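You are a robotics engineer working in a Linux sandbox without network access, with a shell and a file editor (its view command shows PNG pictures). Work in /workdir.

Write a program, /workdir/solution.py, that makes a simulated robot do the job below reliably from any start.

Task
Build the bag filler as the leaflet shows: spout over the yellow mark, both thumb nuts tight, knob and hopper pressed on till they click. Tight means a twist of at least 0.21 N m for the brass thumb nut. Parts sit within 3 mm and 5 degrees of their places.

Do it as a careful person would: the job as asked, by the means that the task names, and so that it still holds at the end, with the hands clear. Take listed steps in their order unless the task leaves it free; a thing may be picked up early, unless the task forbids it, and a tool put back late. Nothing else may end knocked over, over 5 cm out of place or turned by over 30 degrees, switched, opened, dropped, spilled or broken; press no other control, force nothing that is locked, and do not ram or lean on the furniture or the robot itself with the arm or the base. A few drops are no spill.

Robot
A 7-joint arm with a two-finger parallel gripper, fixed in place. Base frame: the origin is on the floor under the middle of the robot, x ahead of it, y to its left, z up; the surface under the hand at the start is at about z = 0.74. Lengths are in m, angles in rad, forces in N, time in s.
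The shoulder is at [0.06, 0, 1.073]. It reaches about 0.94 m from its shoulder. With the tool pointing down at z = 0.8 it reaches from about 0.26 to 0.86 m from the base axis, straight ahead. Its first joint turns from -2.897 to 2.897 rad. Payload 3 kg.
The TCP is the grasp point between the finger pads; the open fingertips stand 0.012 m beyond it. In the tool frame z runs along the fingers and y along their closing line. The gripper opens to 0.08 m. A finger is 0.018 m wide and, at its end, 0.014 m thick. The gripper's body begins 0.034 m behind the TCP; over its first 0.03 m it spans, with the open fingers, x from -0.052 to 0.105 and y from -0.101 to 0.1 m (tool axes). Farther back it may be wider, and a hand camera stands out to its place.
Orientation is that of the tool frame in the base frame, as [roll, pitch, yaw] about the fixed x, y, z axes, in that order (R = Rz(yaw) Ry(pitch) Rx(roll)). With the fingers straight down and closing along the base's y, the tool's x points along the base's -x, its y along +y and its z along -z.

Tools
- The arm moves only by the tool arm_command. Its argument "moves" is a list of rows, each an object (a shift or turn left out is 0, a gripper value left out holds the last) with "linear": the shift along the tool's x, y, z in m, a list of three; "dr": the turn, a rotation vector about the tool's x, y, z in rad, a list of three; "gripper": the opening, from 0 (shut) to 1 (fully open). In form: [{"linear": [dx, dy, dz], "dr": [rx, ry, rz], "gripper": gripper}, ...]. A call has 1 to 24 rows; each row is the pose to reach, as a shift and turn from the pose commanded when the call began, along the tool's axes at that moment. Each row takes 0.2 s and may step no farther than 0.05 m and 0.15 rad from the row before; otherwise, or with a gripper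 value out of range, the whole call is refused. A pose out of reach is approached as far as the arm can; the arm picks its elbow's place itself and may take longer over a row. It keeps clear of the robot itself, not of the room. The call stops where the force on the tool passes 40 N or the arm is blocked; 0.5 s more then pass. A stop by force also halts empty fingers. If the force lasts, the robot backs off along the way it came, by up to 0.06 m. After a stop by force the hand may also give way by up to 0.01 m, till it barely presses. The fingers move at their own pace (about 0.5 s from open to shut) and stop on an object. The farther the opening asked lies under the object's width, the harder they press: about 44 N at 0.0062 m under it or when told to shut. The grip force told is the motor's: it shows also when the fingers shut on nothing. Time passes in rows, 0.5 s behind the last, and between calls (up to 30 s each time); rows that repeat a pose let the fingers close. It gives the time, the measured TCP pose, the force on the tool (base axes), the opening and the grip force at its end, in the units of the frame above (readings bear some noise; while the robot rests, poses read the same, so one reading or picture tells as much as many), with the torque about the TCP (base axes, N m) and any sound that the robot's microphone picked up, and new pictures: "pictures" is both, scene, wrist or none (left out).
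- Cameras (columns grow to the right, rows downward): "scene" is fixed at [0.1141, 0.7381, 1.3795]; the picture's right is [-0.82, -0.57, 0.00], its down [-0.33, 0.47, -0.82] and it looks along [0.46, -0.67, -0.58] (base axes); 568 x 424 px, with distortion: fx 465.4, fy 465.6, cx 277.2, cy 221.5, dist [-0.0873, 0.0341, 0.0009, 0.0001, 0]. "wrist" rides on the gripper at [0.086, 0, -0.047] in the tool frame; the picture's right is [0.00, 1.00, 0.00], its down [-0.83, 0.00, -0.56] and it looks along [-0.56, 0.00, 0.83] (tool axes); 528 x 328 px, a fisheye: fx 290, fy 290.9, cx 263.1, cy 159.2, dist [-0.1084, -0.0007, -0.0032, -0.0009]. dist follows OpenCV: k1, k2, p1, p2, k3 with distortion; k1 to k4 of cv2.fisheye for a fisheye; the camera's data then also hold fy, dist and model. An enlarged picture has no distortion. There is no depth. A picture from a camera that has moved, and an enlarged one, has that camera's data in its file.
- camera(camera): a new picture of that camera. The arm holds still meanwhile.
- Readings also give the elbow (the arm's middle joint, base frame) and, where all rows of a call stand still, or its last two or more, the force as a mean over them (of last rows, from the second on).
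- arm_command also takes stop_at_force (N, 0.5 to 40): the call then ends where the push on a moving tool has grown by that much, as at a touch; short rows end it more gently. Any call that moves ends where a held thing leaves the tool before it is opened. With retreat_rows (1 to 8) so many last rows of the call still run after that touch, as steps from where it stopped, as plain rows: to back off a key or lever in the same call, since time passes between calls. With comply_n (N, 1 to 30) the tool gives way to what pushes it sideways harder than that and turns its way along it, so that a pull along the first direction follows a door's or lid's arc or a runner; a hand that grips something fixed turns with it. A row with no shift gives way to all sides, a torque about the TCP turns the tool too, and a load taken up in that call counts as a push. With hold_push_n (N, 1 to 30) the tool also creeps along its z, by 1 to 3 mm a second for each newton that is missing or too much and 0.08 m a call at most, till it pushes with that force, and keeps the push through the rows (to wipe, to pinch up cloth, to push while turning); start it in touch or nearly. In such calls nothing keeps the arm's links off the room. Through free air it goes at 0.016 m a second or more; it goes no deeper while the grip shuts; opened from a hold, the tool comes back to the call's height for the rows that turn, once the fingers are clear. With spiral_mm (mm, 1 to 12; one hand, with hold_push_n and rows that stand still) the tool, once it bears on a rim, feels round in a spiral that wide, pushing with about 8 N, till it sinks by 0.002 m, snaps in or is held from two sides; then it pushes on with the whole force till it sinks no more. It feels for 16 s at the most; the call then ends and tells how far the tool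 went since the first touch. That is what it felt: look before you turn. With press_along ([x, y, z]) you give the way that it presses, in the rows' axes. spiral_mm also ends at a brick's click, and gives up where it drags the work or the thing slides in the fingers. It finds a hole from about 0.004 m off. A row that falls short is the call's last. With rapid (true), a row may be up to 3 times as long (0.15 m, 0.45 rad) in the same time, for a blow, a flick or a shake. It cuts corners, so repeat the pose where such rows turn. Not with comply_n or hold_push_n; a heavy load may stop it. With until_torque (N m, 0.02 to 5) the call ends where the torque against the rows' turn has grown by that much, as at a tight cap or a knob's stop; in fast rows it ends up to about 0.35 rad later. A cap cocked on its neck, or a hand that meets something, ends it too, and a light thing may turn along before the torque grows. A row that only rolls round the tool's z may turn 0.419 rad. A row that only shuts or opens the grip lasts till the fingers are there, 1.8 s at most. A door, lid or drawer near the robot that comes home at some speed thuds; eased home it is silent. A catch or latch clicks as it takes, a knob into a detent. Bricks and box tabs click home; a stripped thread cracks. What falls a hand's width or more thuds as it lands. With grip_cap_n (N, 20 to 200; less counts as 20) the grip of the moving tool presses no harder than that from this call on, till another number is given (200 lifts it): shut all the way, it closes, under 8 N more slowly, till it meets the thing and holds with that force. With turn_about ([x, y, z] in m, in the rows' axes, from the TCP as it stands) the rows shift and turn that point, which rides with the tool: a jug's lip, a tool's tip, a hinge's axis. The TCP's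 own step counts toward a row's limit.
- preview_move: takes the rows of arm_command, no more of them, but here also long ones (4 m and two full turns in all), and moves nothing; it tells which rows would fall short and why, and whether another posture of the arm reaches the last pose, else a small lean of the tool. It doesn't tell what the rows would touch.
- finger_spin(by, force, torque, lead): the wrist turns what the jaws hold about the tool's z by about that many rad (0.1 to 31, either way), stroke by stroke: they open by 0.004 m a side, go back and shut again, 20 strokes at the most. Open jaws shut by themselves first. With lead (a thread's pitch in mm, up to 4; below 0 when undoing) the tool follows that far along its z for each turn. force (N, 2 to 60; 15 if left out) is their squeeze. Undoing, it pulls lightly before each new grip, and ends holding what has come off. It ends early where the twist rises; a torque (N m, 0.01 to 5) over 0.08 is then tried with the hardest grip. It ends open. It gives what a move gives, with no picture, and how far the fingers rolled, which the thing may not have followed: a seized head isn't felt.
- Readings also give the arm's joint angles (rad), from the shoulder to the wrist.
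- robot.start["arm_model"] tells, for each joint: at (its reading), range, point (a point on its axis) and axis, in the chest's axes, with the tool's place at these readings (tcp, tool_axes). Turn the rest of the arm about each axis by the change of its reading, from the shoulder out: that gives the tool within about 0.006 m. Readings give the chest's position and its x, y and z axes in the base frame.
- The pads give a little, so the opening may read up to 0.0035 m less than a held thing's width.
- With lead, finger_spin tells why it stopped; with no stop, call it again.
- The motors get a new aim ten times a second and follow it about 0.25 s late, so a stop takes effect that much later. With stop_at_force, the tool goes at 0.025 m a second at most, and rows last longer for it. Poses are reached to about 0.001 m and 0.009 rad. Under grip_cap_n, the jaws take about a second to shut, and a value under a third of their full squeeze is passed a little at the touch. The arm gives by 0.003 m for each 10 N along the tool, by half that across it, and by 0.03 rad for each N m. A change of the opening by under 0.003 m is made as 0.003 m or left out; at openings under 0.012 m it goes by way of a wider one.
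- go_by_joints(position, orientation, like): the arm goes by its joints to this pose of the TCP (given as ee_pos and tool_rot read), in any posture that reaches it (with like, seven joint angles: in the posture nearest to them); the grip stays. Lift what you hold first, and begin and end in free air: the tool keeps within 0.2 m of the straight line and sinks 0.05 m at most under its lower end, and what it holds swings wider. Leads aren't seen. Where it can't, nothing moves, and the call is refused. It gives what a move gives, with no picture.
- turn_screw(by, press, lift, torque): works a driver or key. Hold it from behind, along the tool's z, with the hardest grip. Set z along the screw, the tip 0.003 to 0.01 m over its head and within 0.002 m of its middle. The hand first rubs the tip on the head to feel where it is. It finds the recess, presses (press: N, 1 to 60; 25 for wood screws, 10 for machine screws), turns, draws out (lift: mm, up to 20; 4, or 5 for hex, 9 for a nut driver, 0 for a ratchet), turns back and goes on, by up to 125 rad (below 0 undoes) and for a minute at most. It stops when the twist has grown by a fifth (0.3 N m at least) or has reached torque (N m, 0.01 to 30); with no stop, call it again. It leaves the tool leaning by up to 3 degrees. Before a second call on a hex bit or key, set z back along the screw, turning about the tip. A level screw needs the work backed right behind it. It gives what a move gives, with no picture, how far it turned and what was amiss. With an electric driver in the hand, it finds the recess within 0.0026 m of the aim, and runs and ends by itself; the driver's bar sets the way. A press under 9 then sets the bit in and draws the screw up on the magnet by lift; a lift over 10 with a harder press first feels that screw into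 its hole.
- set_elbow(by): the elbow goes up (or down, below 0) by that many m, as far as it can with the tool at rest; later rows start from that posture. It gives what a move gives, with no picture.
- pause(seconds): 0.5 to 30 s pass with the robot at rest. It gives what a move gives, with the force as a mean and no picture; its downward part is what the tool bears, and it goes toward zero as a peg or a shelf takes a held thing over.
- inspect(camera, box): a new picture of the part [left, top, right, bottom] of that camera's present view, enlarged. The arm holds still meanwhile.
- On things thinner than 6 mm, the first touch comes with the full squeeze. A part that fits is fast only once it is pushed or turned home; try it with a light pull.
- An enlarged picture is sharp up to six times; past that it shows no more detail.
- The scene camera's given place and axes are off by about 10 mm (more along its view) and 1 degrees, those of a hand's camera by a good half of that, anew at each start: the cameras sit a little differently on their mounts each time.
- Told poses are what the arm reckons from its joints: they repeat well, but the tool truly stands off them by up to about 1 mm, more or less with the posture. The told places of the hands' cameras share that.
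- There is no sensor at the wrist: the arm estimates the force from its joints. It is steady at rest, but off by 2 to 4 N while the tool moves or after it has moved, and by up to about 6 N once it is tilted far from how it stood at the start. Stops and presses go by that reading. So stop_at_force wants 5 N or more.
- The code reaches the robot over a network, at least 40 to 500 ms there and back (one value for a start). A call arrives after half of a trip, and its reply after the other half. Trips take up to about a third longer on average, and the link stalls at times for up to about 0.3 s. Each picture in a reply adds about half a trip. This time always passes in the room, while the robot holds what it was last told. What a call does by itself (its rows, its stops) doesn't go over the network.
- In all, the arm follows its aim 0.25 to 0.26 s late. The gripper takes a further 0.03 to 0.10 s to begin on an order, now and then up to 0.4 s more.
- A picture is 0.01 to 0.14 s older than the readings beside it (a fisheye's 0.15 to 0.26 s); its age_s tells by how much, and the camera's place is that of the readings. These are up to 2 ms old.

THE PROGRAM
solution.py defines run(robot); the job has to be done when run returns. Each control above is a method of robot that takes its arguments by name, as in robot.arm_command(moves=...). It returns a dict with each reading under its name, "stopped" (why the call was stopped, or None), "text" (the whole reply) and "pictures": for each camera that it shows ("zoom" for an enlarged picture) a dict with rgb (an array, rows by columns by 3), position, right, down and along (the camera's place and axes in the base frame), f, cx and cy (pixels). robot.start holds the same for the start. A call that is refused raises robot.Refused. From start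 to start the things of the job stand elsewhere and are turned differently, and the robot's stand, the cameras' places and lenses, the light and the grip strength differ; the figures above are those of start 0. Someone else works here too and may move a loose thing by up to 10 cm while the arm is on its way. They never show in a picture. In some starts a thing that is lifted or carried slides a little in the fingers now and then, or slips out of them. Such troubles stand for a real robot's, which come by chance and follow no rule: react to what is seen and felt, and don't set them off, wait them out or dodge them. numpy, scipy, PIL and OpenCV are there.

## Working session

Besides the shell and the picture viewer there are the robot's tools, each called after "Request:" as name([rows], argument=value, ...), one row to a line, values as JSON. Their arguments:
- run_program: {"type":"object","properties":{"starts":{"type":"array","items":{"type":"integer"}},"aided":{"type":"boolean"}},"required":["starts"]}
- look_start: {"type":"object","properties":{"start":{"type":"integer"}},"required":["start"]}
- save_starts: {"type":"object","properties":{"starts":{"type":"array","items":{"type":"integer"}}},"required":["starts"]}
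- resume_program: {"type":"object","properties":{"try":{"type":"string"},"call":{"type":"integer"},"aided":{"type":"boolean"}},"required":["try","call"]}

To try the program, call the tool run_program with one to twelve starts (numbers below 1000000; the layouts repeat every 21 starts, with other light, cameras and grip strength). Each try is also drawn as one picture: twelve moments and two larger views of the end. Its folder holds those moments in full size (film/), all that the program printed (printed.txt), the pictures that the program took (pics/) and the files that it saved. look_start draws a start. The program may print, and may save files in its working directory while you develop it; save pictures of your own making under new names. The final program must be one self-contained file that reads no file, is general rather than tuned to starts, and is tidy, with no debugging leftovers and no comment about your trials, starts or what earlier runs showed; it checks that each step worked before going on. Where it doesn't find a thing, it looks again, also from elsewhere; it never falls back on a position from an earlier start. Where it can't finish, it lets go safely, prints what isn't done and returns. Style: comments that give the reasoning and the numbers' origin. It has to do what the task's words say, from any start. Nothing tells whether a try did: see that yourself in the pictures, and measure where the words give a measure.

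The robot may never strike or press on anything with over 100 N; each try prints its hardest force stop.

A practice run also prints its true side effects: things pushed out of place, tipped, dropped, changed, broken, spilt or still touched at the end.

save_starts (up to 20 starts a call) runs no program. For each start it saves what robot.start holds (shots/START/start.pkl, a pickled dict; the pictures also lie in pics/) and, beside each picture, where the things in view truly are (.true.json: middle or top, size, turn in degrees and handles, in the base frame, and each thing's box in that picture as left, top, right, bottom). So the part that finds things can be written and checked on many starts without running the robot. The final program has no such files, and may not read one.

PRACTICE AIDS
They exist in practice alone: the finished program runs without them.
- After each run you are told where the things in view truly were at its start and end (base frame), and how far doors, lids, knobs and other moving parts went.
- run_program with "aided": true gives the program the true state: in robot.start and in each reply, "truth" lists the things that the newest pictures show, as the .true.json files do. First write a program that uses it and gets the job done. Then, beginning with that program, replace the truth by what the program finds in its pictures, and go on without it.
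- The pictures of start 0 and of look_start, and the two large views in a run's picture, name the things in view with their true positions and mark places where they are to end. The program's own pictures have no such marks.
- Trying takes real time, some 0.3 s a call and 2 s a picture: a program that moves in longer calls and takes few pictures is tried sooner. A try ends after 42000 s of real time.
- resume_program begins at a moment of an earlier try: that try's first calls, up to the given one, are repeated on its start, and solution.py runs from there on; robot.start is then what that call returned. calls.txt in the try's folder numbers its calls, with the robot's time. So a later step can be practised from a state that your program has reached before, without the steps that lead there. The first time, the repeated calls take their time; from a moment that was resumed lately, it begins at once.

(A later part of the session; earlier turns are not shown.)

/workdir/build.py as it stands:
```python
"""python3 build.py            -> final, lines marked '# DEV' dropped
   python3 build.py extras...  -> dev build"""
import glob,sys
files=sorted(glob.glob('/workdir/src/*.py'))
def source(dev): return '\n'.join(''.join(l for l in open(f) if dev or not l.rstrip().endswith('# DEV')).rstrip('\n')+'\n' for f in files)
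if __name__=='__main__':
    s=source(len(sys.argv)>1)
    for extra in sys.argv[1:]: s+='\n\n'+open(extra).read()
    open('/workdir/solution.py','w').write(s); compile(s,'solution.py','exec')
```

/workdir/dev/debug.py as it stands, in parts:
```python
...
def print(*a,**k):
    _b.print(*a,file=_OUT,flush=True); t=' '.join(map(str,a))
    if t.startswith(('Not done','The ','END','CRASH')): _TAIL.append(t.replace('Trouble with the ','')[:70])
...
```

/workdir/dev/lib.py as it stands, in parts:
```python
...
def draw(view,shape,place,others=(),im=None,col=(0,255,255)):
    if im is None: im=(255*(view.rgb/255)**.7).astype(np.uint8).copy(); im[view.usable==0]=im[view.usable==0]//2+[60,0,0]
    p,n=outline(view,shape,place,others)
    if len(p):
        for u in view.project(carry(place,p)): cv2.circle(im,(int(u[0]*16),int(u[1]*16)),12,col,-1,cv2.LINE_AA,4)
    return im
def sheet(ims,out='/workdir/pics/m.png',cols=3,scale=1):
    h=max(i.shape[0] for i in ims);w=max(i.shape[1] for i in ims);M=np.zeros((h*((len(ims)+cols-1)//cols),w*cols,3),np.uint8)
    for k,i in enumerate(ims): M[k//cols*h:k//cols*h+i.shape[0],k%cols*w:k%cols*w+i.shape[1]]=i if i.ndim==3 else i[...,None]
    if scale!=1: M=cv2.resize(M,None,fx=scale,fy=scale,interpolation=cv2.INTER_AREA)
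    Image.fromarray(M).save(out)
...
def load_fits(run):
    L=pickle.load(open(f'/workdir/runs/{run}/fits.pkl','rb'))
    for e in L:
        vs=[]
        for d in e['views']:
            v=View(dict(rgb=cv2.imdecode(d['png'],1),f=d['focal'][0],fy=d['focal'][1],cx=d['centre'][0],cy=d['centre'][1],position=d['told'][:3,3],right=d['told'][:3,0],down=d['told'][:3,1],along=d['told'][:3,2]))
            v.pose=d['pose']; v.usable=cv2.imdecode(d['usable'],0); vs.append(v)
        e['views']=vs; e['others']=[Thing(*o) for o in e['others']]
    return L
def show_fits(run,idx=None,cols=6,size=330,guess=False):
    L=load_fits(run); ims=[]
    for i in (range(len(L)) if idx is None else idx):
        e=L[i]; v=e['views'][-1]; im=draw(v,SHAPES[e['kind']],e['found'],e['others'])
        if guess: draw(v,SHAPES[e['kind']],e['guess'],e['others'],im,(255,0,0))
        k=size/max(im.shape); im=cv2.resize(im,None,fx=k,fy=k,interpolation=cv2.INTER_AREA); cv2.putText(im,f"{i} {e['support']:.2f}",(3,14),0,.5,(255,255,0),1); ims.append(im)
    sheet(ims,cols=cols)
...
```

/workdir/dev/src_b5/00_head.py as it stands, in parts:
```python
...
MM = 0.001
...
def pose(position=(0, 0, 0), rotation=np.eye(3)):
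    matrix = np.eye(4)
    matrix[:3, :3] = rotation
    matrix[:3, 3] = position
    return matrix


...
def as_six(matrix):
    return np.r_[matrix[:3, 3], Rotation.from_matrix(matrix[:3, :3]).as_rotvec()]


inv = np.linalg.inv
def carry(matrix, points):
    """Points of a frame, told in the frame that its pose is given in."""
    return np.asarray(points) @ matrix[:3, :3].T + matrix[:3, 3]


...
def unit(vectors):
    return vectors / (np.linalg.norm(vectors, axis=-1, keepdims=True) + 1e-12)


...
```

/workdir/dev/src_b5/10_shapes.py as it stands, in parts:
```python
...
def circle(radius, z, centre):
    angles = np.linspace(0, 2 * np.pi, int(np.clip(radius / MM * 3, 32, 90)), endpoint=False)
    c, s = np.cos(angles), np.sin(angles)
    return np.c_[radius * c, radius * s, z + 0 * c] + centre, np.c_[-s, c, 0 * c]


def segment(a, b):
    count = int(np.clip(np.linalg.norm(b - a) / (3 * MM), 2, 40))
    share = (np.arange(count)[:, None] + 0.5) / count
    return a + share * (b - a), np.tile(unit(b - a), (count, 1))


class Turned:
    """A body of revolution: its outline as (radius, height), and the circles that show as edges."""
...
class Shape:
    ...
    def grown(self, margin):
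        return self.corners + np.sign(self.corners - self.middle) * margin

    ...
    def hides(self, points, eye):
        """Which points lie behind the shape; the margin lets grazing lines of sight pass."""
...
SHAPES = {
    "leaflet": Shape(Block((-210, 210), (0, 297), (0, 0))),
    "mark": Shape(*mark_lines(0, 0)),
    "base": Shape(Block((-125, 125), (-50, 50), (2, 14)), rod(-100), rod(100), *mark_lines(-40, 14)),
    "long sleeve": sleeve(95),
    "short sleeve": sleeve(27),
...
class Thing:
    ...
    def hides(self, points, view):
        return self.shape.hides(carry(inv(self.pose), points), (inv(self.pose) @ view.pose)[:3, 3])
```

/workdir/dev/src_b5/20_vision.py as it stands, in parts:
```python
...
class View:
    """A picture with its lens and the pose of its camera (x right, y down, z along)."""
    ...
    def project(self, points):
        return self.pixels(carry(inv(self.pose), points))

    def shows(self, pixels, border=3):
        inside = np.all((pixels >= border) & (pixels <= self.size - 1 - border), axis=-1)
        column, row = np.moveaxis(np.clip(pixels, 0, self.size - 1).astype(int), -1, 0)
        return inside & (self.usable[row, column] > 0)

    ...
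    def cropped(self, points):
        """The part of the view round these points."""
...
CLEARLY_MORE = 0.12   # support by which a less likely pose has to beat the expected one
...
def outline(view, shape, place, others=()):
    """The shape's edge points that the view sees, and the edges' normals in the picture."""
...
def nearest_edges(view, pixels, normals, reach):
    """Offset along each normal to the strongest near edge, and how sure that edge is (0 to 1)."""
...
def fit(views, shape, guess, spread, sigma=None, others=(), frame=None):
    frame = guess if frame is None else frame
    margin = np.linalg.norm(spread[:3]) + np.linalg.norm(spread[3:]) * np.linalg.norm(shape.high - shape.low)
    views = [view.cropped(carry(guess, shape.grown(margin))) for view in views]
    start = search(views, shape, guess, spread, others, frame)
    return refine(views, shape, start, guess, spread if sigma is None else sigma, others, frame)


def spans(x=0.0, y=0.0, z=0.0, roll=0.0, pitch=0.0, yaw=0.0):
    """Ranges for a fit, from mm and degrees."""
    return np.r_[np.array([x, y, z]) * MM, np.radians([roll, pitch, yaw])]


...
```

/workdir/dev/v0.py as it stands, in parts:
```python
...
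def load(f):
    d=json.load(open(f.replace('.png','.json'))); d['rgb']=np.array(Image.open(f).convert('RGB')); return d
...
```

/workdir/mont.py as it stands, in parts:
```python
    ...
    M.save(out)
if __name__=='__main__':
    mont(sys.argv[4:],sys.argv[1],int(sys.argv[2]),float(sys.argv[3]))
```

View /workdir/runs/021_start60/film.png

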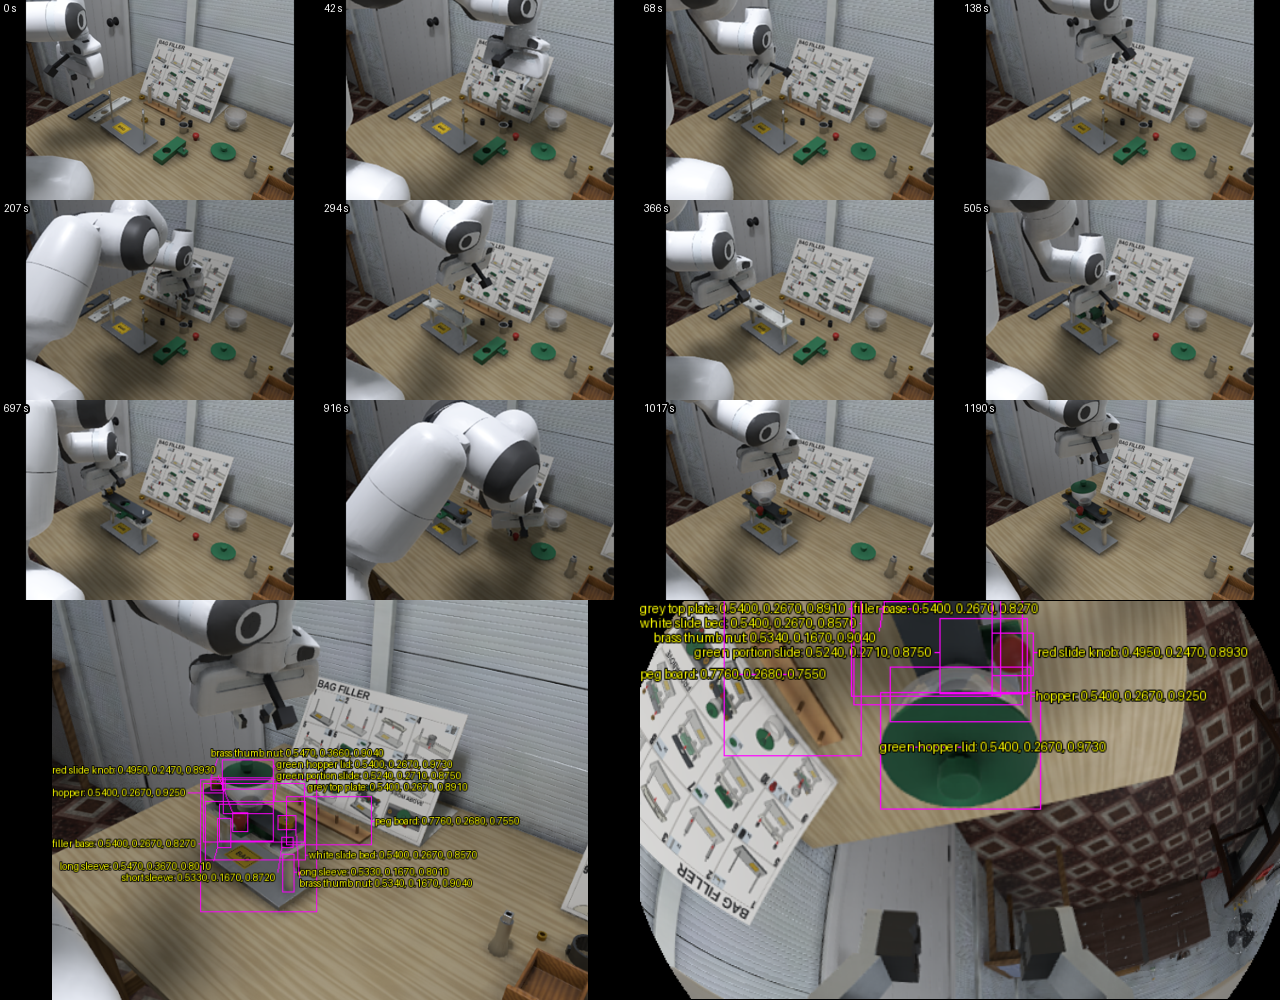

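```bash
cd /workdir; cat > /tmp/a.py <<'E'
exec(open('/workdir/dev/lib.py').read())
import re,os
E=[]
for run in sorted(os.path.basename(r) for r in glob.glob('/workdir/runs/021_start*')):
    txt=open(f'/workdir/runs/{run}/log.txt').read(); L=load_fits(run)
    for m in re.finditer(r'   hover.*#(\d+)',txt):
        e=L[int(m[1])]
        if e['kind']=='slide' and e['support']>.7: E.append(e)
def offs(pts,dirs,axis):
    out=[]
    for e in E:
        v=e['views'][-1]; P=e['found']; vis=~SHAPES['slide'].hides(pts,(inv(P)@v.pose)[:3,3]); px=v.project(carry(P,pts)); vis&=v.shows(px)
        if vis.mean()<.7: continue
        al=unit(v.project(carry(P,pts+dirs*1e-4))-px); n=np.c_[-al[:,1],al[:,0]]
        o,s=nearest_edges(v,px[vis],n[vis],5); g=((v.project(carry(P,pts+np.array(axis)*MM))-px)*n).sum(1)[vis]
        if s.mean()>.5: out.append((s*g*o).sum()/(s*g*g).sum())
    return f"{np.median(out):+.2f}±{np.std(out):.2f} n{len(out)}" if out else '-'
S=lambda a,b:segment(np.array(a)*MM,np.array(b)*MM); X,Y=(1,0,0),(0,1,0)
for n,seg,ax in(('x-',S((-69,-20,26),(-69,20,26)),X),('x+',S((69,-20,26),(69,20,26)),X),('y+',S((-60,22,26),(60,22,26)),Y),('y-',S((-60,-22,26),(5,-22,26)),Y),
  ('tab x12',S((12,-54,20),(12,-25,20)),X),('tab x39',S((39,-54,20),(39,-25,20)),X),('tab y',S((14,-56,20),(37,-56,20)),Y),
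  ('pocket x',circle(.016,.026,np.array([-.02,0,0])),X),('pin x',circle(.004,.031,np.array([.0255,-.043,0])),X),('pin y',circle(.004,.031,np.array([.0255,-.043,0])),Y)): print(n,offs(*seg,ax))
E
OMP_NUM_THREADS=1 python3 /tmp/a.py; grep -h -A4 "^SLIDE" runs/021_*/log.txt | grep -c plan; awk '/^SLIDE/{p=1} /^TOP/{p=0} p' runs/021_*/log.txt | grep "  grip" | cut -d' ' -f5 | tr '\n' ' '
```

```text
x- +0.03±0.12 n13
x+ -0.07±0.18 n5
y+ +0.01±0.03 n11
y- +0.05±0.08 n13
tab x12 +0.23±0.83 n11
tab x39 +0.05±0.11 n10
tab y -0.41±0.04 n2
pocket x -0.21±0.18 n11
pin x +0.09±0.15 n9
pin y -0.19±0.17 n9
11
27.5 44.4 43.9 44.2 44.4 44.3 44.1 4.2 27.4 44.4 44.3 46.5 44.5 44.3 
```

```bash
cd /workdir; for s in 67 72; do echo == $s; awk '/^SLIDE/{p=1} /^TOP/{p=0} p' runs/021_start$s/log.txt | sed -E 's/ (lon|bed|spo|sho|top)\[[^]]*\]r[0-9.]*//g' | cut -c1-200 | head -16; done; echo == 68; grep -B7 -A8 "37.6" runs/021_start68/log.txt | cut -c1-140;  echo == 72; grep -B5 -A5 "20.9\]" runs/021_start72/log.txt | cut -c1-140; echo == 63; grep -B9 -A1 "spiral \[0.7 6.5" runs/021_start63/log.txt | cut -c1-240
```

```text
== 67
SLIDE call 211 sim 448 cpu 144 real 2297
Trouble with the slide: there is no way to grip the slide.
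SURVEY call 248 sim 528 cpu 250 real 2634 [0.2 -0.5 -0.6 -18.0 -7.6 -5.5] sli[605 -28 756]r1.2 hop[742 -59 779]r1.7 lid[409 -109 756]r1.7 nut[689 59 748]r1.8 nut[418 143 748]r1.7 kno[741 -183 756]r1.7
SLIDE call 248 sim 528 cpu 250 real 2634
   aside hopper [333.5 -344.7] [-0.0 -0.0 -0.0] 0 0 0 0.000149 #71
   hover [0.0 0.2 -0.1] 0.958 0.74 0 #72
   grip 4.2 27.3 [0.6 0.1 0.5] [-0.5 0.2 -0.9 -8.6 2.0 -5.2] #73
   first [-1.2 1.0 -0.2 0.0 -2.5 -0.0] 0.931 1.74 #76
   slide [0.2 -0.1 0.1 0.0 -1.4 0.0] 0.954 0.307 #79
   plan 2.04 [-5.0 -5.0] 0 496 [25.5 -42.0 22.0] 0 #79
   look bed [0.7 -0.2 0.0 0.0 0.0 -3.3] 0.889 #80
   host [0.7 -0.2 0.0 0.0 0.0 -3.3] #81
   hover [0.5 -1.2 0.4] 0.816 0.74 1.21e-06 #82
   grip 27.4 44.9 [1.4 0.5 0.5] [0.0 -0.0 -0.3 -0.3 8.3 3.3] #83
   first [0.1 0.5 0.2 -0.0 -4.3 6.1] 0.858 0.873 #86
   slide [-0.7 -0.2 0.5 -0.0 72.8 3.4] 0.888 5.42 #89
== 72
SLIDE call 223 sim 445 cpu 130 real 2343
   aside slide [423.1 248.4] [-10.4 15.6 -10.4] 8.54e-07 0 0 4.7 #76
   hover [0.1 0.6 -0.4] 0.899 0.74 1.48e-06 #77
   grip 46.5 35.3 [-0.6 0.1 5.3] [0.2 0.4 -0.7 2.7 0.0 -5.4] #78
   first [-0.0 1.1 0.6 -0.0 3.6 0.8] 0.805 1.42 #81
   slide [0.2 0.9 0.3 -0.0 69.5 2.9] 0.376 9.31 #84
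Trouble with the slide: the slide is no longer as it was gripped.
     > 241 arm_command stopped in row 14: FORCE
     > 242 arm_command stopped in row 3: FORCE
SURVEY call 280 sim 560 cpu 195 real 2725 [-6.6 0.3 3.3 0.9 8.1 3.3] sli[390 283 756]r1.4 hop[777 -100 779]r1.7 lid[527 -232 756]r1.8 nut[530 -10 748]r1.8 nut[465 97 748]r1.8 kno[726 176 756]r1.8 bas[
SLIDE call 280 sim 560 cpu 195 real 2725
   plan 0.264 [-0.0 -0.0] 0 344 [-30.0 0.0 27.0] 0 #84
   look bed [-0.5 1.2 -0.2 -0.0 -0.0 -1.3] 0.94 #85
   host [-0.4 1.2 -0.0 -0.0 -0.0 -1.3] #86
   hover [-0.7 1.2 0.1] 0.803 0.74 0 #87
   grip 44.5 35.3 [1.6 0.4 1.5] [0.2 -0.2 -0.6 -0.6 -5.0 -6.8] #88
== 68
   hover [1.0 -1.0 -1.1] 0.798 0.74 90 #65
   grip 17.8 44 [0.5 0.9 -0.1] [0.5 -0.2 0.5 1.8 4.8 4.5] #66
   first [-0.1 0.6 0.5 -0.0 1.3 0.0] 0.749 0.845 #69
   slide [-0.4 0.3 0.1 -0.0 1.7 -0.0] 0.855 0.536 #72
     > 215 arm_command stopped in row 5: FORCE
     > 216 arm_command stopped in row 2: FORCE
     > 217 arm_command stopped in row 3: FORCE
   down [-0.2 -0.8 37.6] [-3.7 -4.5 -1.9] #72
   look base [-0.6 0.3 -0.2 -0.0 0.0 0.5] 0.69 #73
   host [-0.4 0.0 -0.0 -0.0 0.0 0.6] #74
   slide [-0.5 0.3 0.2 -0.0 1.5 -0.0] 0.945 0.601 #77
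     > 227 arm_command stopped in row 6: FORCE
     > 228 arm_command stopped in row 4: FORCE
     > 229 arm_command the tool went since the first touch: [-0.0006, -0.001, -0.0542] | stopped in row 3: it sank and bears again, or is he
   spiral [-0.5 -1.5 1.0] #77
   down [-0.5 -1.5 1.0] [-3.2 0.1 -0.8] #77
== 72
   slide [0.2 -0.4 0.7 -0.0 0.2 0.0] 0.94 0.793 #69
     > 204 arm_command stopped in row 8: FORCE
     > 206 arm_command stopped in row 5: FORCE
     > 207 arm_command stopped in row 3: FORCE
     > 208 arm_command stopped in row 6: FORCE
   down [0.8 0.9 20.9] [3.8 2.1 -0.5] #69
   look base [-0.3 1.0 -2.3 0.0 0.0 -5.3] 0.905 #70
   host [-0.1 -0.1 -0.0 -0.0 -0.0 -0.9] #71
   slide [-0.1 -0.2 0.8 -0.0 -14.9 0.0] 0.97 1.05 #74
     > 219 arm_command stopped in row 14: FORCE
   down [1.2 0.7 -0.1] [1.4 2.3 4.1] #74
== 63
   host [0.0 0.0 0.0 0.0 0.0 2.3] #85
   hover [0.6 -0.5 -0.1] 0.993 0.74 1.21e-06 #86
   grip 51.6 37 [-0.6 1.0 0.2] [0.3 -0.1 -0.4 -0.6 -2.0 -0.1] #87
   first [0.4 -0.0 0.1 -0.0 -0.3 0.4] 1 0.418 #90
   slide [-7.5 -0.0 3.8 -0.0 8.6 -1.4] 0.73 8.9 #93
   slide [0.0 0.1 0.5 -0.0 0.1 2.4] 0.776 0.607 #96
     > 243 arm_command stopped in row 7: FORCE
     > 244 arm_command stopped in row 4: FORCE
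     > 245 arm_command the tool went since the first touch: [0.001, 0.0059, -0.0288] | stopped in row 3: it sank and bears again, or is held from two sides; the commanded pose is now the measured one
   spiral [0.7 6.5 -0.7] #96
   down [0.7 6.5 -0.7] [-0.1 -1.3 0.5] #96
```

```bash
cd /workdir; cat > /tmp/a.py <<'E'
exec(open('/workdir/dev/lib.py').read())
L=load_fits('021_start63')
for i in range(88,97): e=L[i]; print(i,e['kind'],round(e['support'],2),as_six(inv(e['frame'])@e['found']@inv(e['guess'])@e['frame'])*1e3)
show_fits('021_start63',[88,91,92,93],cols=2,size=640)
E
OMP_NUM_THREADS=1 python3 /tmp/a.py
```

```text
88 top plate 1.0 [ 0.3797 -0.0154  0.1149 -0.     -0.2522  0.4477]
89 top plate 1.0 [ 0.4166 -0.0162  0.1206 -0.     -0.4252  0.4548]
90 top plate 1.0 [ 0.4159 -0.0164  0.1207 -0.     -0.4262  0.4535]
91 top plate 0.49 [ 0.0145  0.293   0.3999 -0.      1.9595 15.7112]
92 top plate 0.73 [-7.476  -0.0135  3.8223 -0.      8.6447 -1.4022]
93 top plate 0.74 [-7.6106 -0.0239  3.8475 -0.      8.7995 -1.1898]
94 top plate 0.78 [ 0.0143  0.102   0.4895 -0.      0.1432  2.4348]
95 top plate 0.76 [-0.2387  0.121   0.5741 -0.      0.368   2.2315]
96 top plate 0.74 [-0.2406  0.1152  0.5743 -0.      0.3699  2.3298]
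```

View /workdir/pics/m.png

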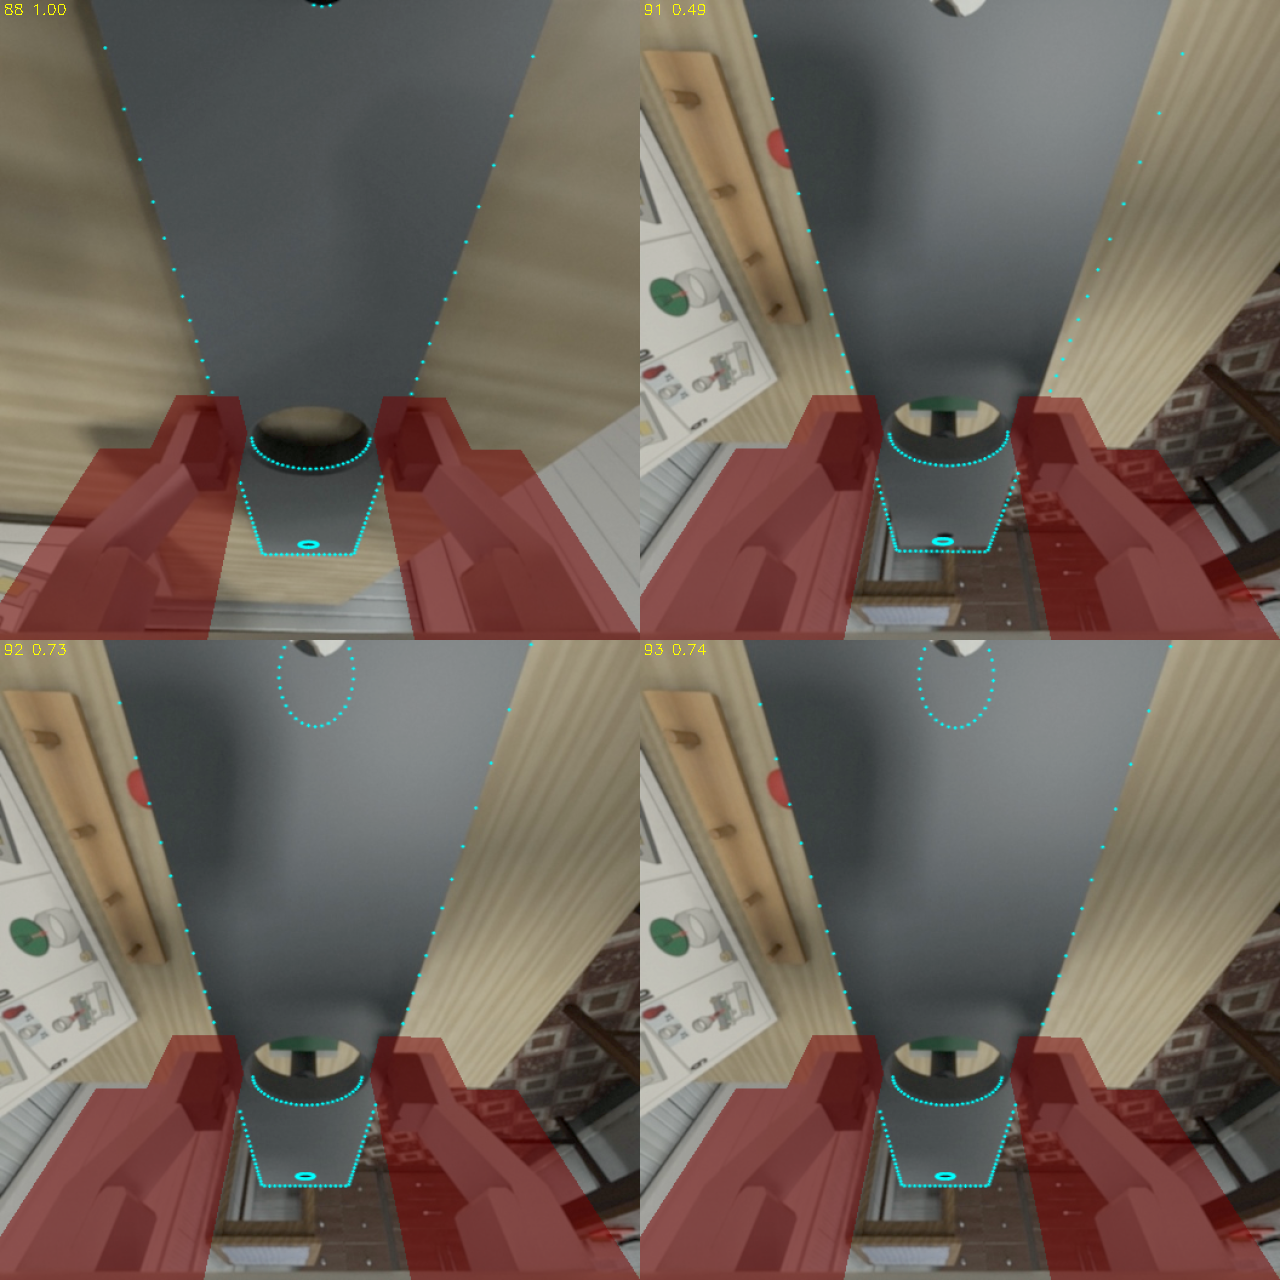

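```bash
cd /workdir; cat > /tmp/a.py <<'E'
exec(open('/workdir/dev/lib.py').read())
import re,os
runs=sorted(os.path.basename(r) for r in glob.glob('/workdir/runs/0*_start*') if os.path.basename(r)[:3] in('018','019','021'))[int(sys.argv[1])::2]
for run in runs:
    txt=open(f'/workdir/runs/{run}/log.txt').read(); L=None
    for m in re.finditer(r'   (slide|first) \[[^]]*\] ([0-9.]+) ([0-9.e-]+) #(\d+)',txt):
        if float(m[3])<2.5: continue
        L=L or load_fits(run); i=int(m[4]); a,b,c=L[i-2:i+1]; S=SHAPES[a['kind']]; F=a['frame']
        best=a
        if b['support']>a['support']+CLEARLY_MORE: best=b
        old=c if c['support']>best['support']+CLEARLY_MORE else best
        f,s=old['found'],old['support']
        f2,s2=fit(c['views'],S,f,b['spread']*[1.5,1,1.5,1,1,1],frame=F) if old is not a else (f,s)
        d=lambda P:np.round(as_six(inv(F)@P@inv(a['guess'])@F)[[0,2,4]]*1e3,1)
        print(run[-3:],m[1],a['kind'],f"{a['support']:.2f} {b['support']:.2f} {c['support']:.2f} old",d(f),f"again {s2:.2f}",d(f2),'<<<' if s2>s+.08 else '',flush=True)
E
export OMP_NUM_THREADS=1; python3 /tmp/a.py 0 > /tmp/m1 & python3 /tmp/a.py 1 > /tmp/m2; wait; cat /tmp/m1 /tmp/m2 | awk '{$1=$1};1'
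```

```text
t43 first spout 0.81 0.94 0.94 old [-1.5 2.1 42.5] again 0.94 [-1.5 2.1 42.6]
t43 first short sleeve 0.57 0.78 0.78 old [-2.7 1.7 7.2] again 0.74 [-2.9 1.9 1.4]
t43 first top plate 1.00 0.73 0.70 old [ 0.5 -0.3 2.4] again 1.00 [ 0.5 -0.3 2.4]
t45 first knob 0.56 0.80 0.80 old [ 2.3 -1.1 -27.6] again 0.86 [ 3.4 -1.4 -73.2]
t47 first short sleeve 0.74 0.98 0.98 old [-2.5 1.2 8.8] again 0.98 [-2.5 1.2 8.2]
t47 first slide 0.81 0.84 0.84 old [1.2 0.4 0.4] again 0.81 [1.2 0.4 0.4]
t51 slide knob 0.59 0.81 0.72 old [ 4.2 -0.8 0.9] again 0.81 [ 4.2 -0.8 1. ]
105 first short sleeve 0.60 0.77 0.77 old [-2.3 0.8 15. ] again 0.77 [-2.3 0.8 15.3]
107 first long sleeve 0.59 0.79 0.79 old [-2.7 1.4 6.8] again 0.77 [-2.8 1.4 6.3]
107 slide bed 0.63 0.86 0.86 old [ 1.5 1.9 -43.3] again 0.85 [ 1.5 1.9 -43.2]
107 slide hopper 0.46 0.86 0.86 old [ -0.7 5.3 -19.5] again 0.84 [ -0.8 5.3 -19.9]
109 first bed 0.41 0.63 0.77 old [-9.4 3.2 42.7] again 0.78 [-9.3 3.2 42.7]
109 first short sleeve 0.32 0.51 0.59 old [-6.2 -0.6 34.5] again 0.64 [-15.2 4.6 20.5] <<<
109 slide short sleeve 0.16 0.32 0.80 old [-6.7 -8.7 53. ] again 0.83 [-8.8 -7.7 53. ]
109 first nut 0.29 0.47 0.66 old [ 14. -9.9 -16.3] again 0.74 [ 13.7 -9.7 -21.5]
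109 first hopper 0.61 0.89 0.89 old [-0.1 2.8 18.7] again 0.86 [-0.1 2.8 18.9]
111 first bed 0.53 0.59 0.69 old [-0.1 -1.2 21.3] again 0.86 [ 2.1 -2.7 32.8] <<<
111 slide bed 0.58 0.85 0.85 old [ 2.7 -2. 10.2] again 0.86 [ 2.8 -2.1 10.4]
115 first short sleeve 0.60 1.00 1.00 old [-2.5 1.7 -2.5] again 0.93 [-2.6 1.8 -2.5]
119 first spout 0.71 0.87 0.87 old [-3.6 3.7 39.2] again 0.87 [-3.6 3.7 39.3]
t41 slide spout 0.27 0.41 0.57 old [ -0.9 -0.1 -226.3] again 0.95 [ 2.1 -0.4 -304.7] <<<
t41 slide spout 0.54 0.95 0.95 old [ 2.8 -0.4 -81.3] again 0.94 [ 2.8 -0.4 -81.6]
t63 slide top plate 0.49 0.73 0.74 old [-7.5 3.8 8.6] again 0.73 [-7.7 3.9 8.9]
t63 slide knob 0.68 0.88 0.85 old [ 2.8 -1.1 -73.2] again 0.85 [ 3.5 -1.3 -104.4]
t65 slide knob 0.48 0.83 0.88 old [ 2.6 -0.4 -19.5] again 0.85 [ 2.9 -0.5 -39.2]
t72 slide slide 0.25 0.38 0.46 old [ 0.2 0.3 69.5] again 0.43 [ -2.9 3.1 144.2]
t72 slide knob 0.51 0.73 0.81 old [ 2.2 -1.1 -23.9] again 0.80 [ 2.2 -1.1 -23.9]
t44 slide hopper 0.26 0.87 0.87 old [-0.7 7.7 -7.7] again 0.85 [-0.7 7.7 -7.6]
t46 slide bed 0.54 0.78 0.77 old [ -1.3 1.4 -34.3] again 0.76 [ -1.3 1.4 -33.2]
t48 slide knob 0.42 0.82 0.81 old [ 3.1 -1.4 -71.5] again 0.84 [ 3.6 -1.4 -99.3]
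t59 slide short sleeve 0.43 0.62 0.71 old [-4.5 2.5 60.1] again 0.73 [-3. 2. 8.] <<<
t59 slide lid 0.42 0.70 0.70 old [-0.7 3.9 10.1] again 0.67 [-0.7 3.9 8.6]
106 first long sleeve 0.53 0.85 0.85 old [ -0.3 2.8 101.1] again 0.85 [ -0.4 2.8 101.1]
106 first top plate 0.99 0.82 0.74 old [0.1 0.3 1.3] again 0.99 [0.1 0.3 1.3]
106 first nut 0.40 0.58 0.69 old [-0.9 4.8 5.7] again 0.57 [ 0.9 -0.4 56.5]
108 first short sleeve 0.56 0.85 0.85 old [ -1.5 1.3 -16.9] again 0.86 [ -1.6 1.3 -17.6]
108 first knob 0.60 0.85 0.82 old [ 1.6 -1.1 -31.2] again 0.76 [ 2.1 -1.1 -54.7]
110 slide bed 0.47 0.93 0.93 old [ 1. 2.1 -53.2] again 0.92 [ 1.1 2. -53.2]
110 first slide 0.72 0.78 0.73 old [0. 0.3 1.8] again 0.72 [0. 0.3 1.8]
110 slide knob 0.67 0.85 0.83 old [ 2. -1.2 -22.5] again 0.85 [ 2. -1.2 -25.7]
112 slide bed 0.48 0.82 0.81 old [ -1.3 2.3 -45.4] again 0.82 [ -1.3 2.3 -44.9]
112 first knob 0.76 0.80 0.92 old [ -0.7 1.5 -33.5] again 0.84 [ 3.2 -1.4 -91.6]
112 slide knob 0.64 0.92 0.92 old [ 3. -2.7 -51.4] again 0.94 [ 3.5 -2.9 -70.6]
117 first long sleeve 0.56 0.94 0.94 old [ -0.1 0.4 -61.7] again 0.94 [ -0.1 0.4 -61.8]
117 first short sleeve 0.54 1.00 1.00 old [ -2.5 2.1 -28.2] again 1.00 [ -2.5 2.1 -28. ]
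t61 first long sleeve 0.71 0.88 0.89 old [-3. 1.5 8.1] again 0.87 [-3.1 1.6 8.3]
t61 slide slide 0.42 0.78 0.78 old [ 0.9 1.1 -109.6] again 0.77 [ 0.9 1. -108.8]
t61 first knob 0.70 0.92 0.82 old [ 2.4 -1.4 -49.5] again 0.78 [ 2.8 -1.4 -65.9]
t64 slide spout 0.34 0.69 0.75 old [ -1.7 -0.2 150.8] again 0.73 [ -0.8 -0.8 165. ]
t64 first top plate 0.92 0.91 0.91 old [0.7 0.1 1.5] again 0.92 [0.7 0.1 1.5]
t67 slide slide 0.49 0.89 0.89 old [-0.7 0.5 72.8] again 0.86 [-0.5 0.5 73.4]
t67 first knob 0.59 0.85 0.82 old [ 1.6 -1.3 -35.6] again 0.80 [ 2. -1.4 -50.1]
t67 slide lid 0.42 0.67 0.67 old [-0.1 3.2 2.4] again 0.66 [-0.1 3.1 -1.8]
t70 first long sleeve 0.53 0.67 0.71 old [-2.3 1.4 20. ] again 0.71 [-2.9 1.8 8.5]
t70 slide lid 0.51 0.63 0.63 old [ 0.5 0.4 40.1] again 0.59 [ 0.5 0.4 40.2]
```

```bash
cd /workdir; cat > /tmp/a.py <<'E'
exec(open('/workdir/dev/lib.py').read())
import re,os,collections
runs=sorted(os.path.basename(r) for r in glob.glob('/workdir/runs/0*_start*') if os.path.basename(r)[:3] in('018','019','021'))
D=collections.defaultdict(list); K=collections.defaultdict(list)
for run in runs:
    txt=open(f'/workdir/runs/{run}/log.txt').read(); L=pickle.load(open(f'/workdir/runs/{run}/fits.pkl','rb'))
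    for m in re.finditer(r'   (first|slide) \[[^]]*\] ([0-9.]+) ([0-9.e-]+) #(\d+)',txt):
        i=int(m[4]); a,b,c=L[i-2:i+1]; F=a['frame']
        if m[1]=='first': g=a['guess']; G=inv(F)@g
        if b['support']>.65 and (inv(F)@a['guess'])[2,2]<-.9:
            D[a['kind'],m[1]].append([*(as_six(inv(F)@b['found']@inv(G))[[0,2,4]]*1e3),a['support'],b['support']])
            if a['kind'] in('knob','short sleeve'): K[a['kind']].append((run,i-1,m[1],G))
for k,v in sorted(D.items()): v=np.array(v); print(k,len(v),'med',np.round(np.median(v,0),2),'iqr',np.round(np.subtract(*np.percentile(v,[75,25],axis=0))[:3],1))
pickle.dump(K,open('/tmp/K.pkl','wb'))
E
OMP_NUM_THREADS=1 python3 /tmp/a.py
```

```text
('bed', 'first') 41 med [-0.19  0.38 -1.82  0.87  0.87] iqr [0.6 0.3 3.1]
('bed', 'slide') 44 med [-0.35  0.48 -2.11  0.85  0.85] iqr [1.1 0.9 5.2]
('hopper', 'first') 38 med [-0.46  0.51 -4.23  0.93  0.92] iqr [1.  0.4 2.5]
('hopper', 'slide') 35 med [-0.53  0.59 -2.67  0.83  0.84] iqr [0.8 0.6 3.5]
('knob', 'first') 31 med [  1.43  -0.77 -27.55   0.74   0.85] iqr [ 0.9  0.5 30.4]
('knob', 'slide') 41 med [  2.22  -1.12 -33.66   0.79   0.85] iqr [ 0.8  0.4 37.4]
('lid', 'first') 32 med [ 0.11 -0.14 12.2   0.77  0.78] iqr [ 0.3  0.6 20.8]
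('lid', 'slide') 21 med [ 0.03  0.05 13.01  0.7   0.7 ] iqr [ 0.7  0.8 21.6]
('long sleeve', 'first') 73 med [-1.29  0.68  6.38  0.87  0.92] iqr [0.7 0.6 3.4]
('long sleeve', 'slide') 68 med [-1.12  0.67  6.97  0.87  0.9 ] iqr [0.8 0.7 4.8]
('nut', 'first') 74 med [-0.16  0.11 -0.12  0.93  0.95] iqr [1.  0.5 6.2]
('nut', 'slide') 66 med [-0.36  0.25 -1.75  0.92  0.93] iqr [1.2 0.6 4.4]
('short sleeve', 'first') 66 med [-0.89  0.55 12.79  0.76  0.92] iqr [0.8 0.5 5.4]
('short sleeve', 'slide') 68 med [-1.32  0.9   8.46  0.94  0.95] iqr [0.9 0.5 4.5]
('slide', 'first') 43 med [-0.1   0.26  0.39  0.82  0.84] iqr [0.6 0.4 3.2]
('slide', 'slide') 46 med [-0.06  0.26  0.27  0.82  0.83] iqr [1.2 0.5 3.9]
('spout', 'first') 4 med [ 0.4  -0.33  1.75  0.8   0.82] iqr [ 0.3  0.3 13.5]
('spout', 'slide') 5 med [ 1.16 -0.1  -0.19  0.85  0.87] iqr [  1.7   0.6 342.8]
('top plate', 'first') 40 med [-0.47  0.2   1.05  1.    0.99] iqr [0.8 0.4 1.6]
('top plate', 'slide') 38 med [-0.72  0.27  3.95  0.93  0.92] iqr [6.  0.5 8.2]
```

```bash
cd /workdir; cat > /tmp/a.py <<'E'
exec(open('/workdir/dev/lib.py').read())
K=pickle.load(open('/tmp/K.pkl','rb')); E={}
for kind in K:
    E[kind]=[]; last=None
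    for run,i,tag,G in K[kind][::1 if kind=='knob' else 2]:
        if run!=last: L=load_fits(run); last=run
        e=L[i]; E[kind].append((e['views'][-1],e['frame'],G,tag))
pickle.dump({k:[(dict(v.__dict__),F,G,t) for v,F,G,t in es] for k,es in E.items()},open('/tmp/E.pkl','wb'))
E
cat > /tmp/b.py <<'E'
exec(open('/workdir/dev/lib.py').read())
def mk(d): v=View.__new__(View); v.__dict__.update(d); return v
E={k:[(mk(d),F,G,t) for d,F,G,t in es] for k,es in pickle.load(open('/tmp/E.pkl','rb')).items()}
def resid(kind,S):
    rows=[]
    for v,F,G,t in E[kind]:
        P=F@G; pts,n=outline(v,S,P); px=v.project(carry(P,pts)); o,s=nearest_edges(v,px,n,7)
        c=v.project(carry(P,S.middle)); sg=np.sign(((px-c)*n).sum(1)); d=np.linalg.norm(carry(P,pts)-v.pose[:3,3],axis=1)/v.focal[0]*1e3
        eye=(inv(P)@v.pose)[:3,3]; face=(unit(pts[:,:2])@unit(eye[:2]))
        rows.append(np.c_[np.hypot(pts[:,0],pts[:,1])*1e3,pts[:,2]*1e3,face,o*sg*d,s])
    return np.vstack(rows)
def table(kind,S):
    R=resid(kind,S); key=np.c_[np.round(R[:,0]/1)*1,np.round(R[:,1]/2)*2,np.round(R[:,2])]
    for k in np.unique(key,axis=0):
        r=R[(key==k).all(1)]
        if len(r)>40: print(k,len(r),f"off {np.median(r[r[:,4]>.5,3]) if (r[:,4]>.5).any() else 0:+.2f} sure {r[:,4].mean():.2f}")
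def bias(kind,S):
    o=[]
    for v,F,G,t in E[kind][::2]:
        f,s=fit([v],S,F@G,spans(6,1,6,pitch=6),frame=F); o.append([*(as_six(inv(F)@f@inv(G))[[0,2,4]]*1e3),s])
    print(kind,np.round(np.median(o,0),2),np.round(np.subtract(*np.percentile(o,[75,25],axis=0)),2))
if __name__=='__main__':
    for k in E: print(k); table(k,SHAPES[k])
    ims=[]
    for k in E:
        for v,F,G,t in E[k][:8:3]:
            v=v.cropped(carry(F@G,SHAPES[k].grown(.003))); im=draw(v,SHAPES[k],F@G); ims.append(cv2.resize(im,None,fx=420/max(im.shape),fy=420/max(im.shape)))
    sheet(ims,cols=3)
E
export OMP_NUM_THREADS=1; python3 /tmp/a.py; python3 /tmp/b.py
```

```text
short sleeve
[ 5. 28. -1.] 724 off -0.10 sure 0.96
[ 5. 28.  0.] 696 off -0.09 sure 0.93
[ 5. 28.  1.] 724 off -0.05 sure 0.96
[10.  0.  0.] 414 off -0.06 sure 0.97
[10.  0.  1.] 724 off -0.06 sure 0.95
[10.  2.  0.] 132 off -0.06 sure 1.00
[10.  4.  0.] 110 off -0.03 sure 1.00
[10. 28. -1.] 512 off -0.30 sure 0.88
[10. 28.  1.] 430 off -0.02 sure 0.94
knob
[ 7. 30. -1.] 52 off +0.09 sure 0.98
[ 8. 30. -1.] 523 off +0.18 sure 1.00
[ 8. 30. -0.] 91 off +0.20 sure 0.98
[9. 0. 0.] 472 off +0.07 sure 0.99
[9. 0. 1.] 775 off +0.19 sure 0.98
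[9. 2. 0.] 144 off +0.10 sure 0.99
[9. 6. 0.] 144 off -0.04 sure 0.97
[9. 8. 0.] 166 off +0.04 sure 0.97
[ 9. 30. -0.] 102 off +0.26 sure 0.97
[10. 10.  0.] 144 off -0.18 sure 0.89
```

View /workdir/pics/m.png

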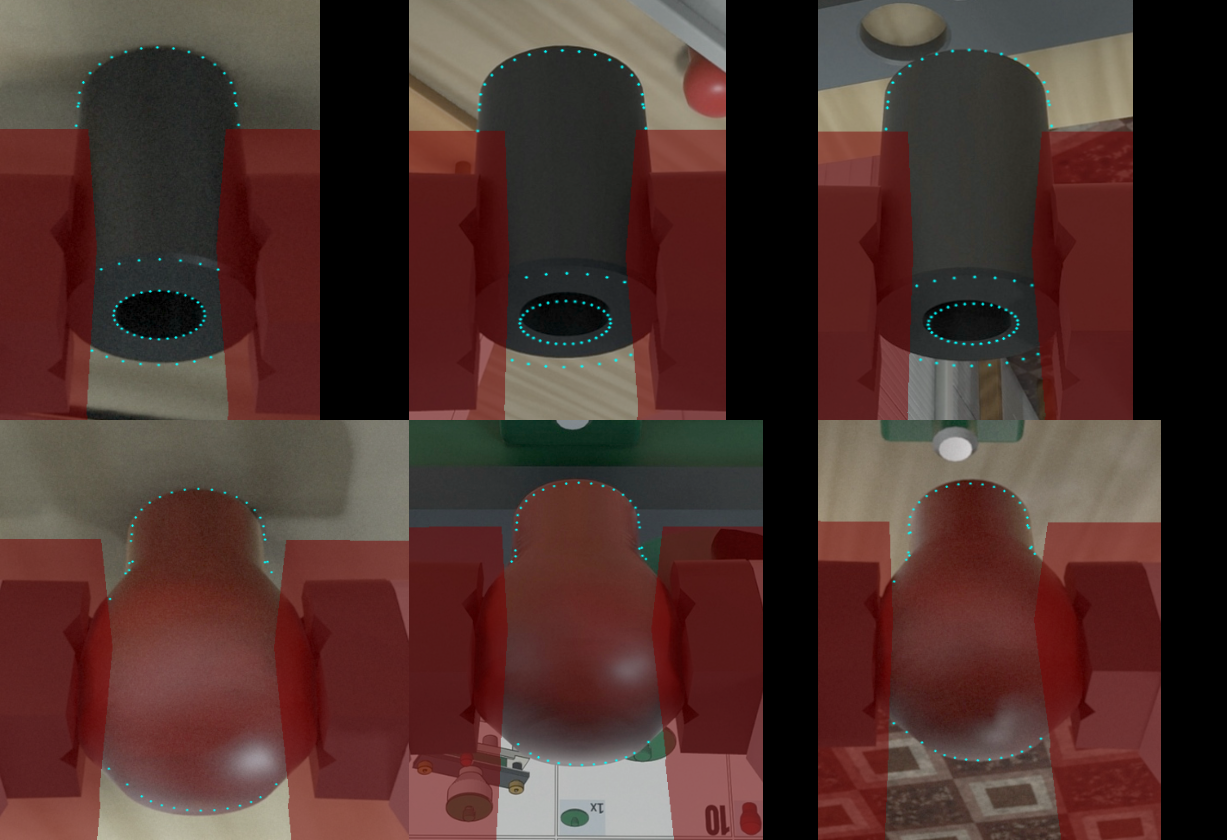

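```bash
cd /workdir; cat > /tmp/c.py <<'E'
__name__='x'; exec(open('/tmp/b.py').read())
def sl(r,t,b,h=27): return Shape(Turned([(r, 0), (r, h-.4),(t,h)], [(r, 0), (b, 0), (t, h), (b, h)]))
if sys.argv[1]=='0':
  for a in((10,9.9,4.55),(9.95,9.7,4.48),(9.92,9.65,4.45)): print(a,end=' '); bias('short sleeve',sl(*a))
else:
  for n,d in((9,0),(9.1,.2),(9.15,.3),(9.1,.4)):
    print(n,d,end=' '); bias('knob',Shape(Turned([(n, 0), (n, 7.5), (12.3, 15), (13.4, 21), (12.4+d/2, 26.5+d/2), (7.5+d*.6, 30.5+d*.8), (0, 31.7)],[(n, 0)], rounded=True)))
E
export OMP_NUM_THREADS=1; python3 /tmp/c.py 0 > /tmp/m1 & python3 /tmp/c.py 1 > /tmp/m2; wait; cat /tmp/m1 /tmp/m2
```

```text
(10, 9.9, 4.55) short sleeve [-1.07  0.75  8.55  0.92] [0.93 0.51 4.29 0.09]
(9.95, 9.7, 4.48) short sleeve [-0.53  0.53  1.13  0.93] [0.9  0.51 5.01 0.07]
(9.92, 9.65, 4.45) short sleeve [-0.29  0.36 -0.47  0.93] [0.99 0.48 7.46 0.06]
9 0 knob [  1.67  -0.82 -14.7    0.83] [ 1.31  0.44 64.99  0.07]
9.1 0.2 knob [  1.06  -0.32 -25.05   0.83] [ 1.27  0.53 53.36  0.06]
9.15 0.3 knob [  0.78  -0.09 -27.69   0.83] [ 1.12  0.58 65.6   0.07]
9.1 0.4 knob [  0.73  -0.08 -23.52   0.85] [ 1.11  0.46 41.15  0.06]
```

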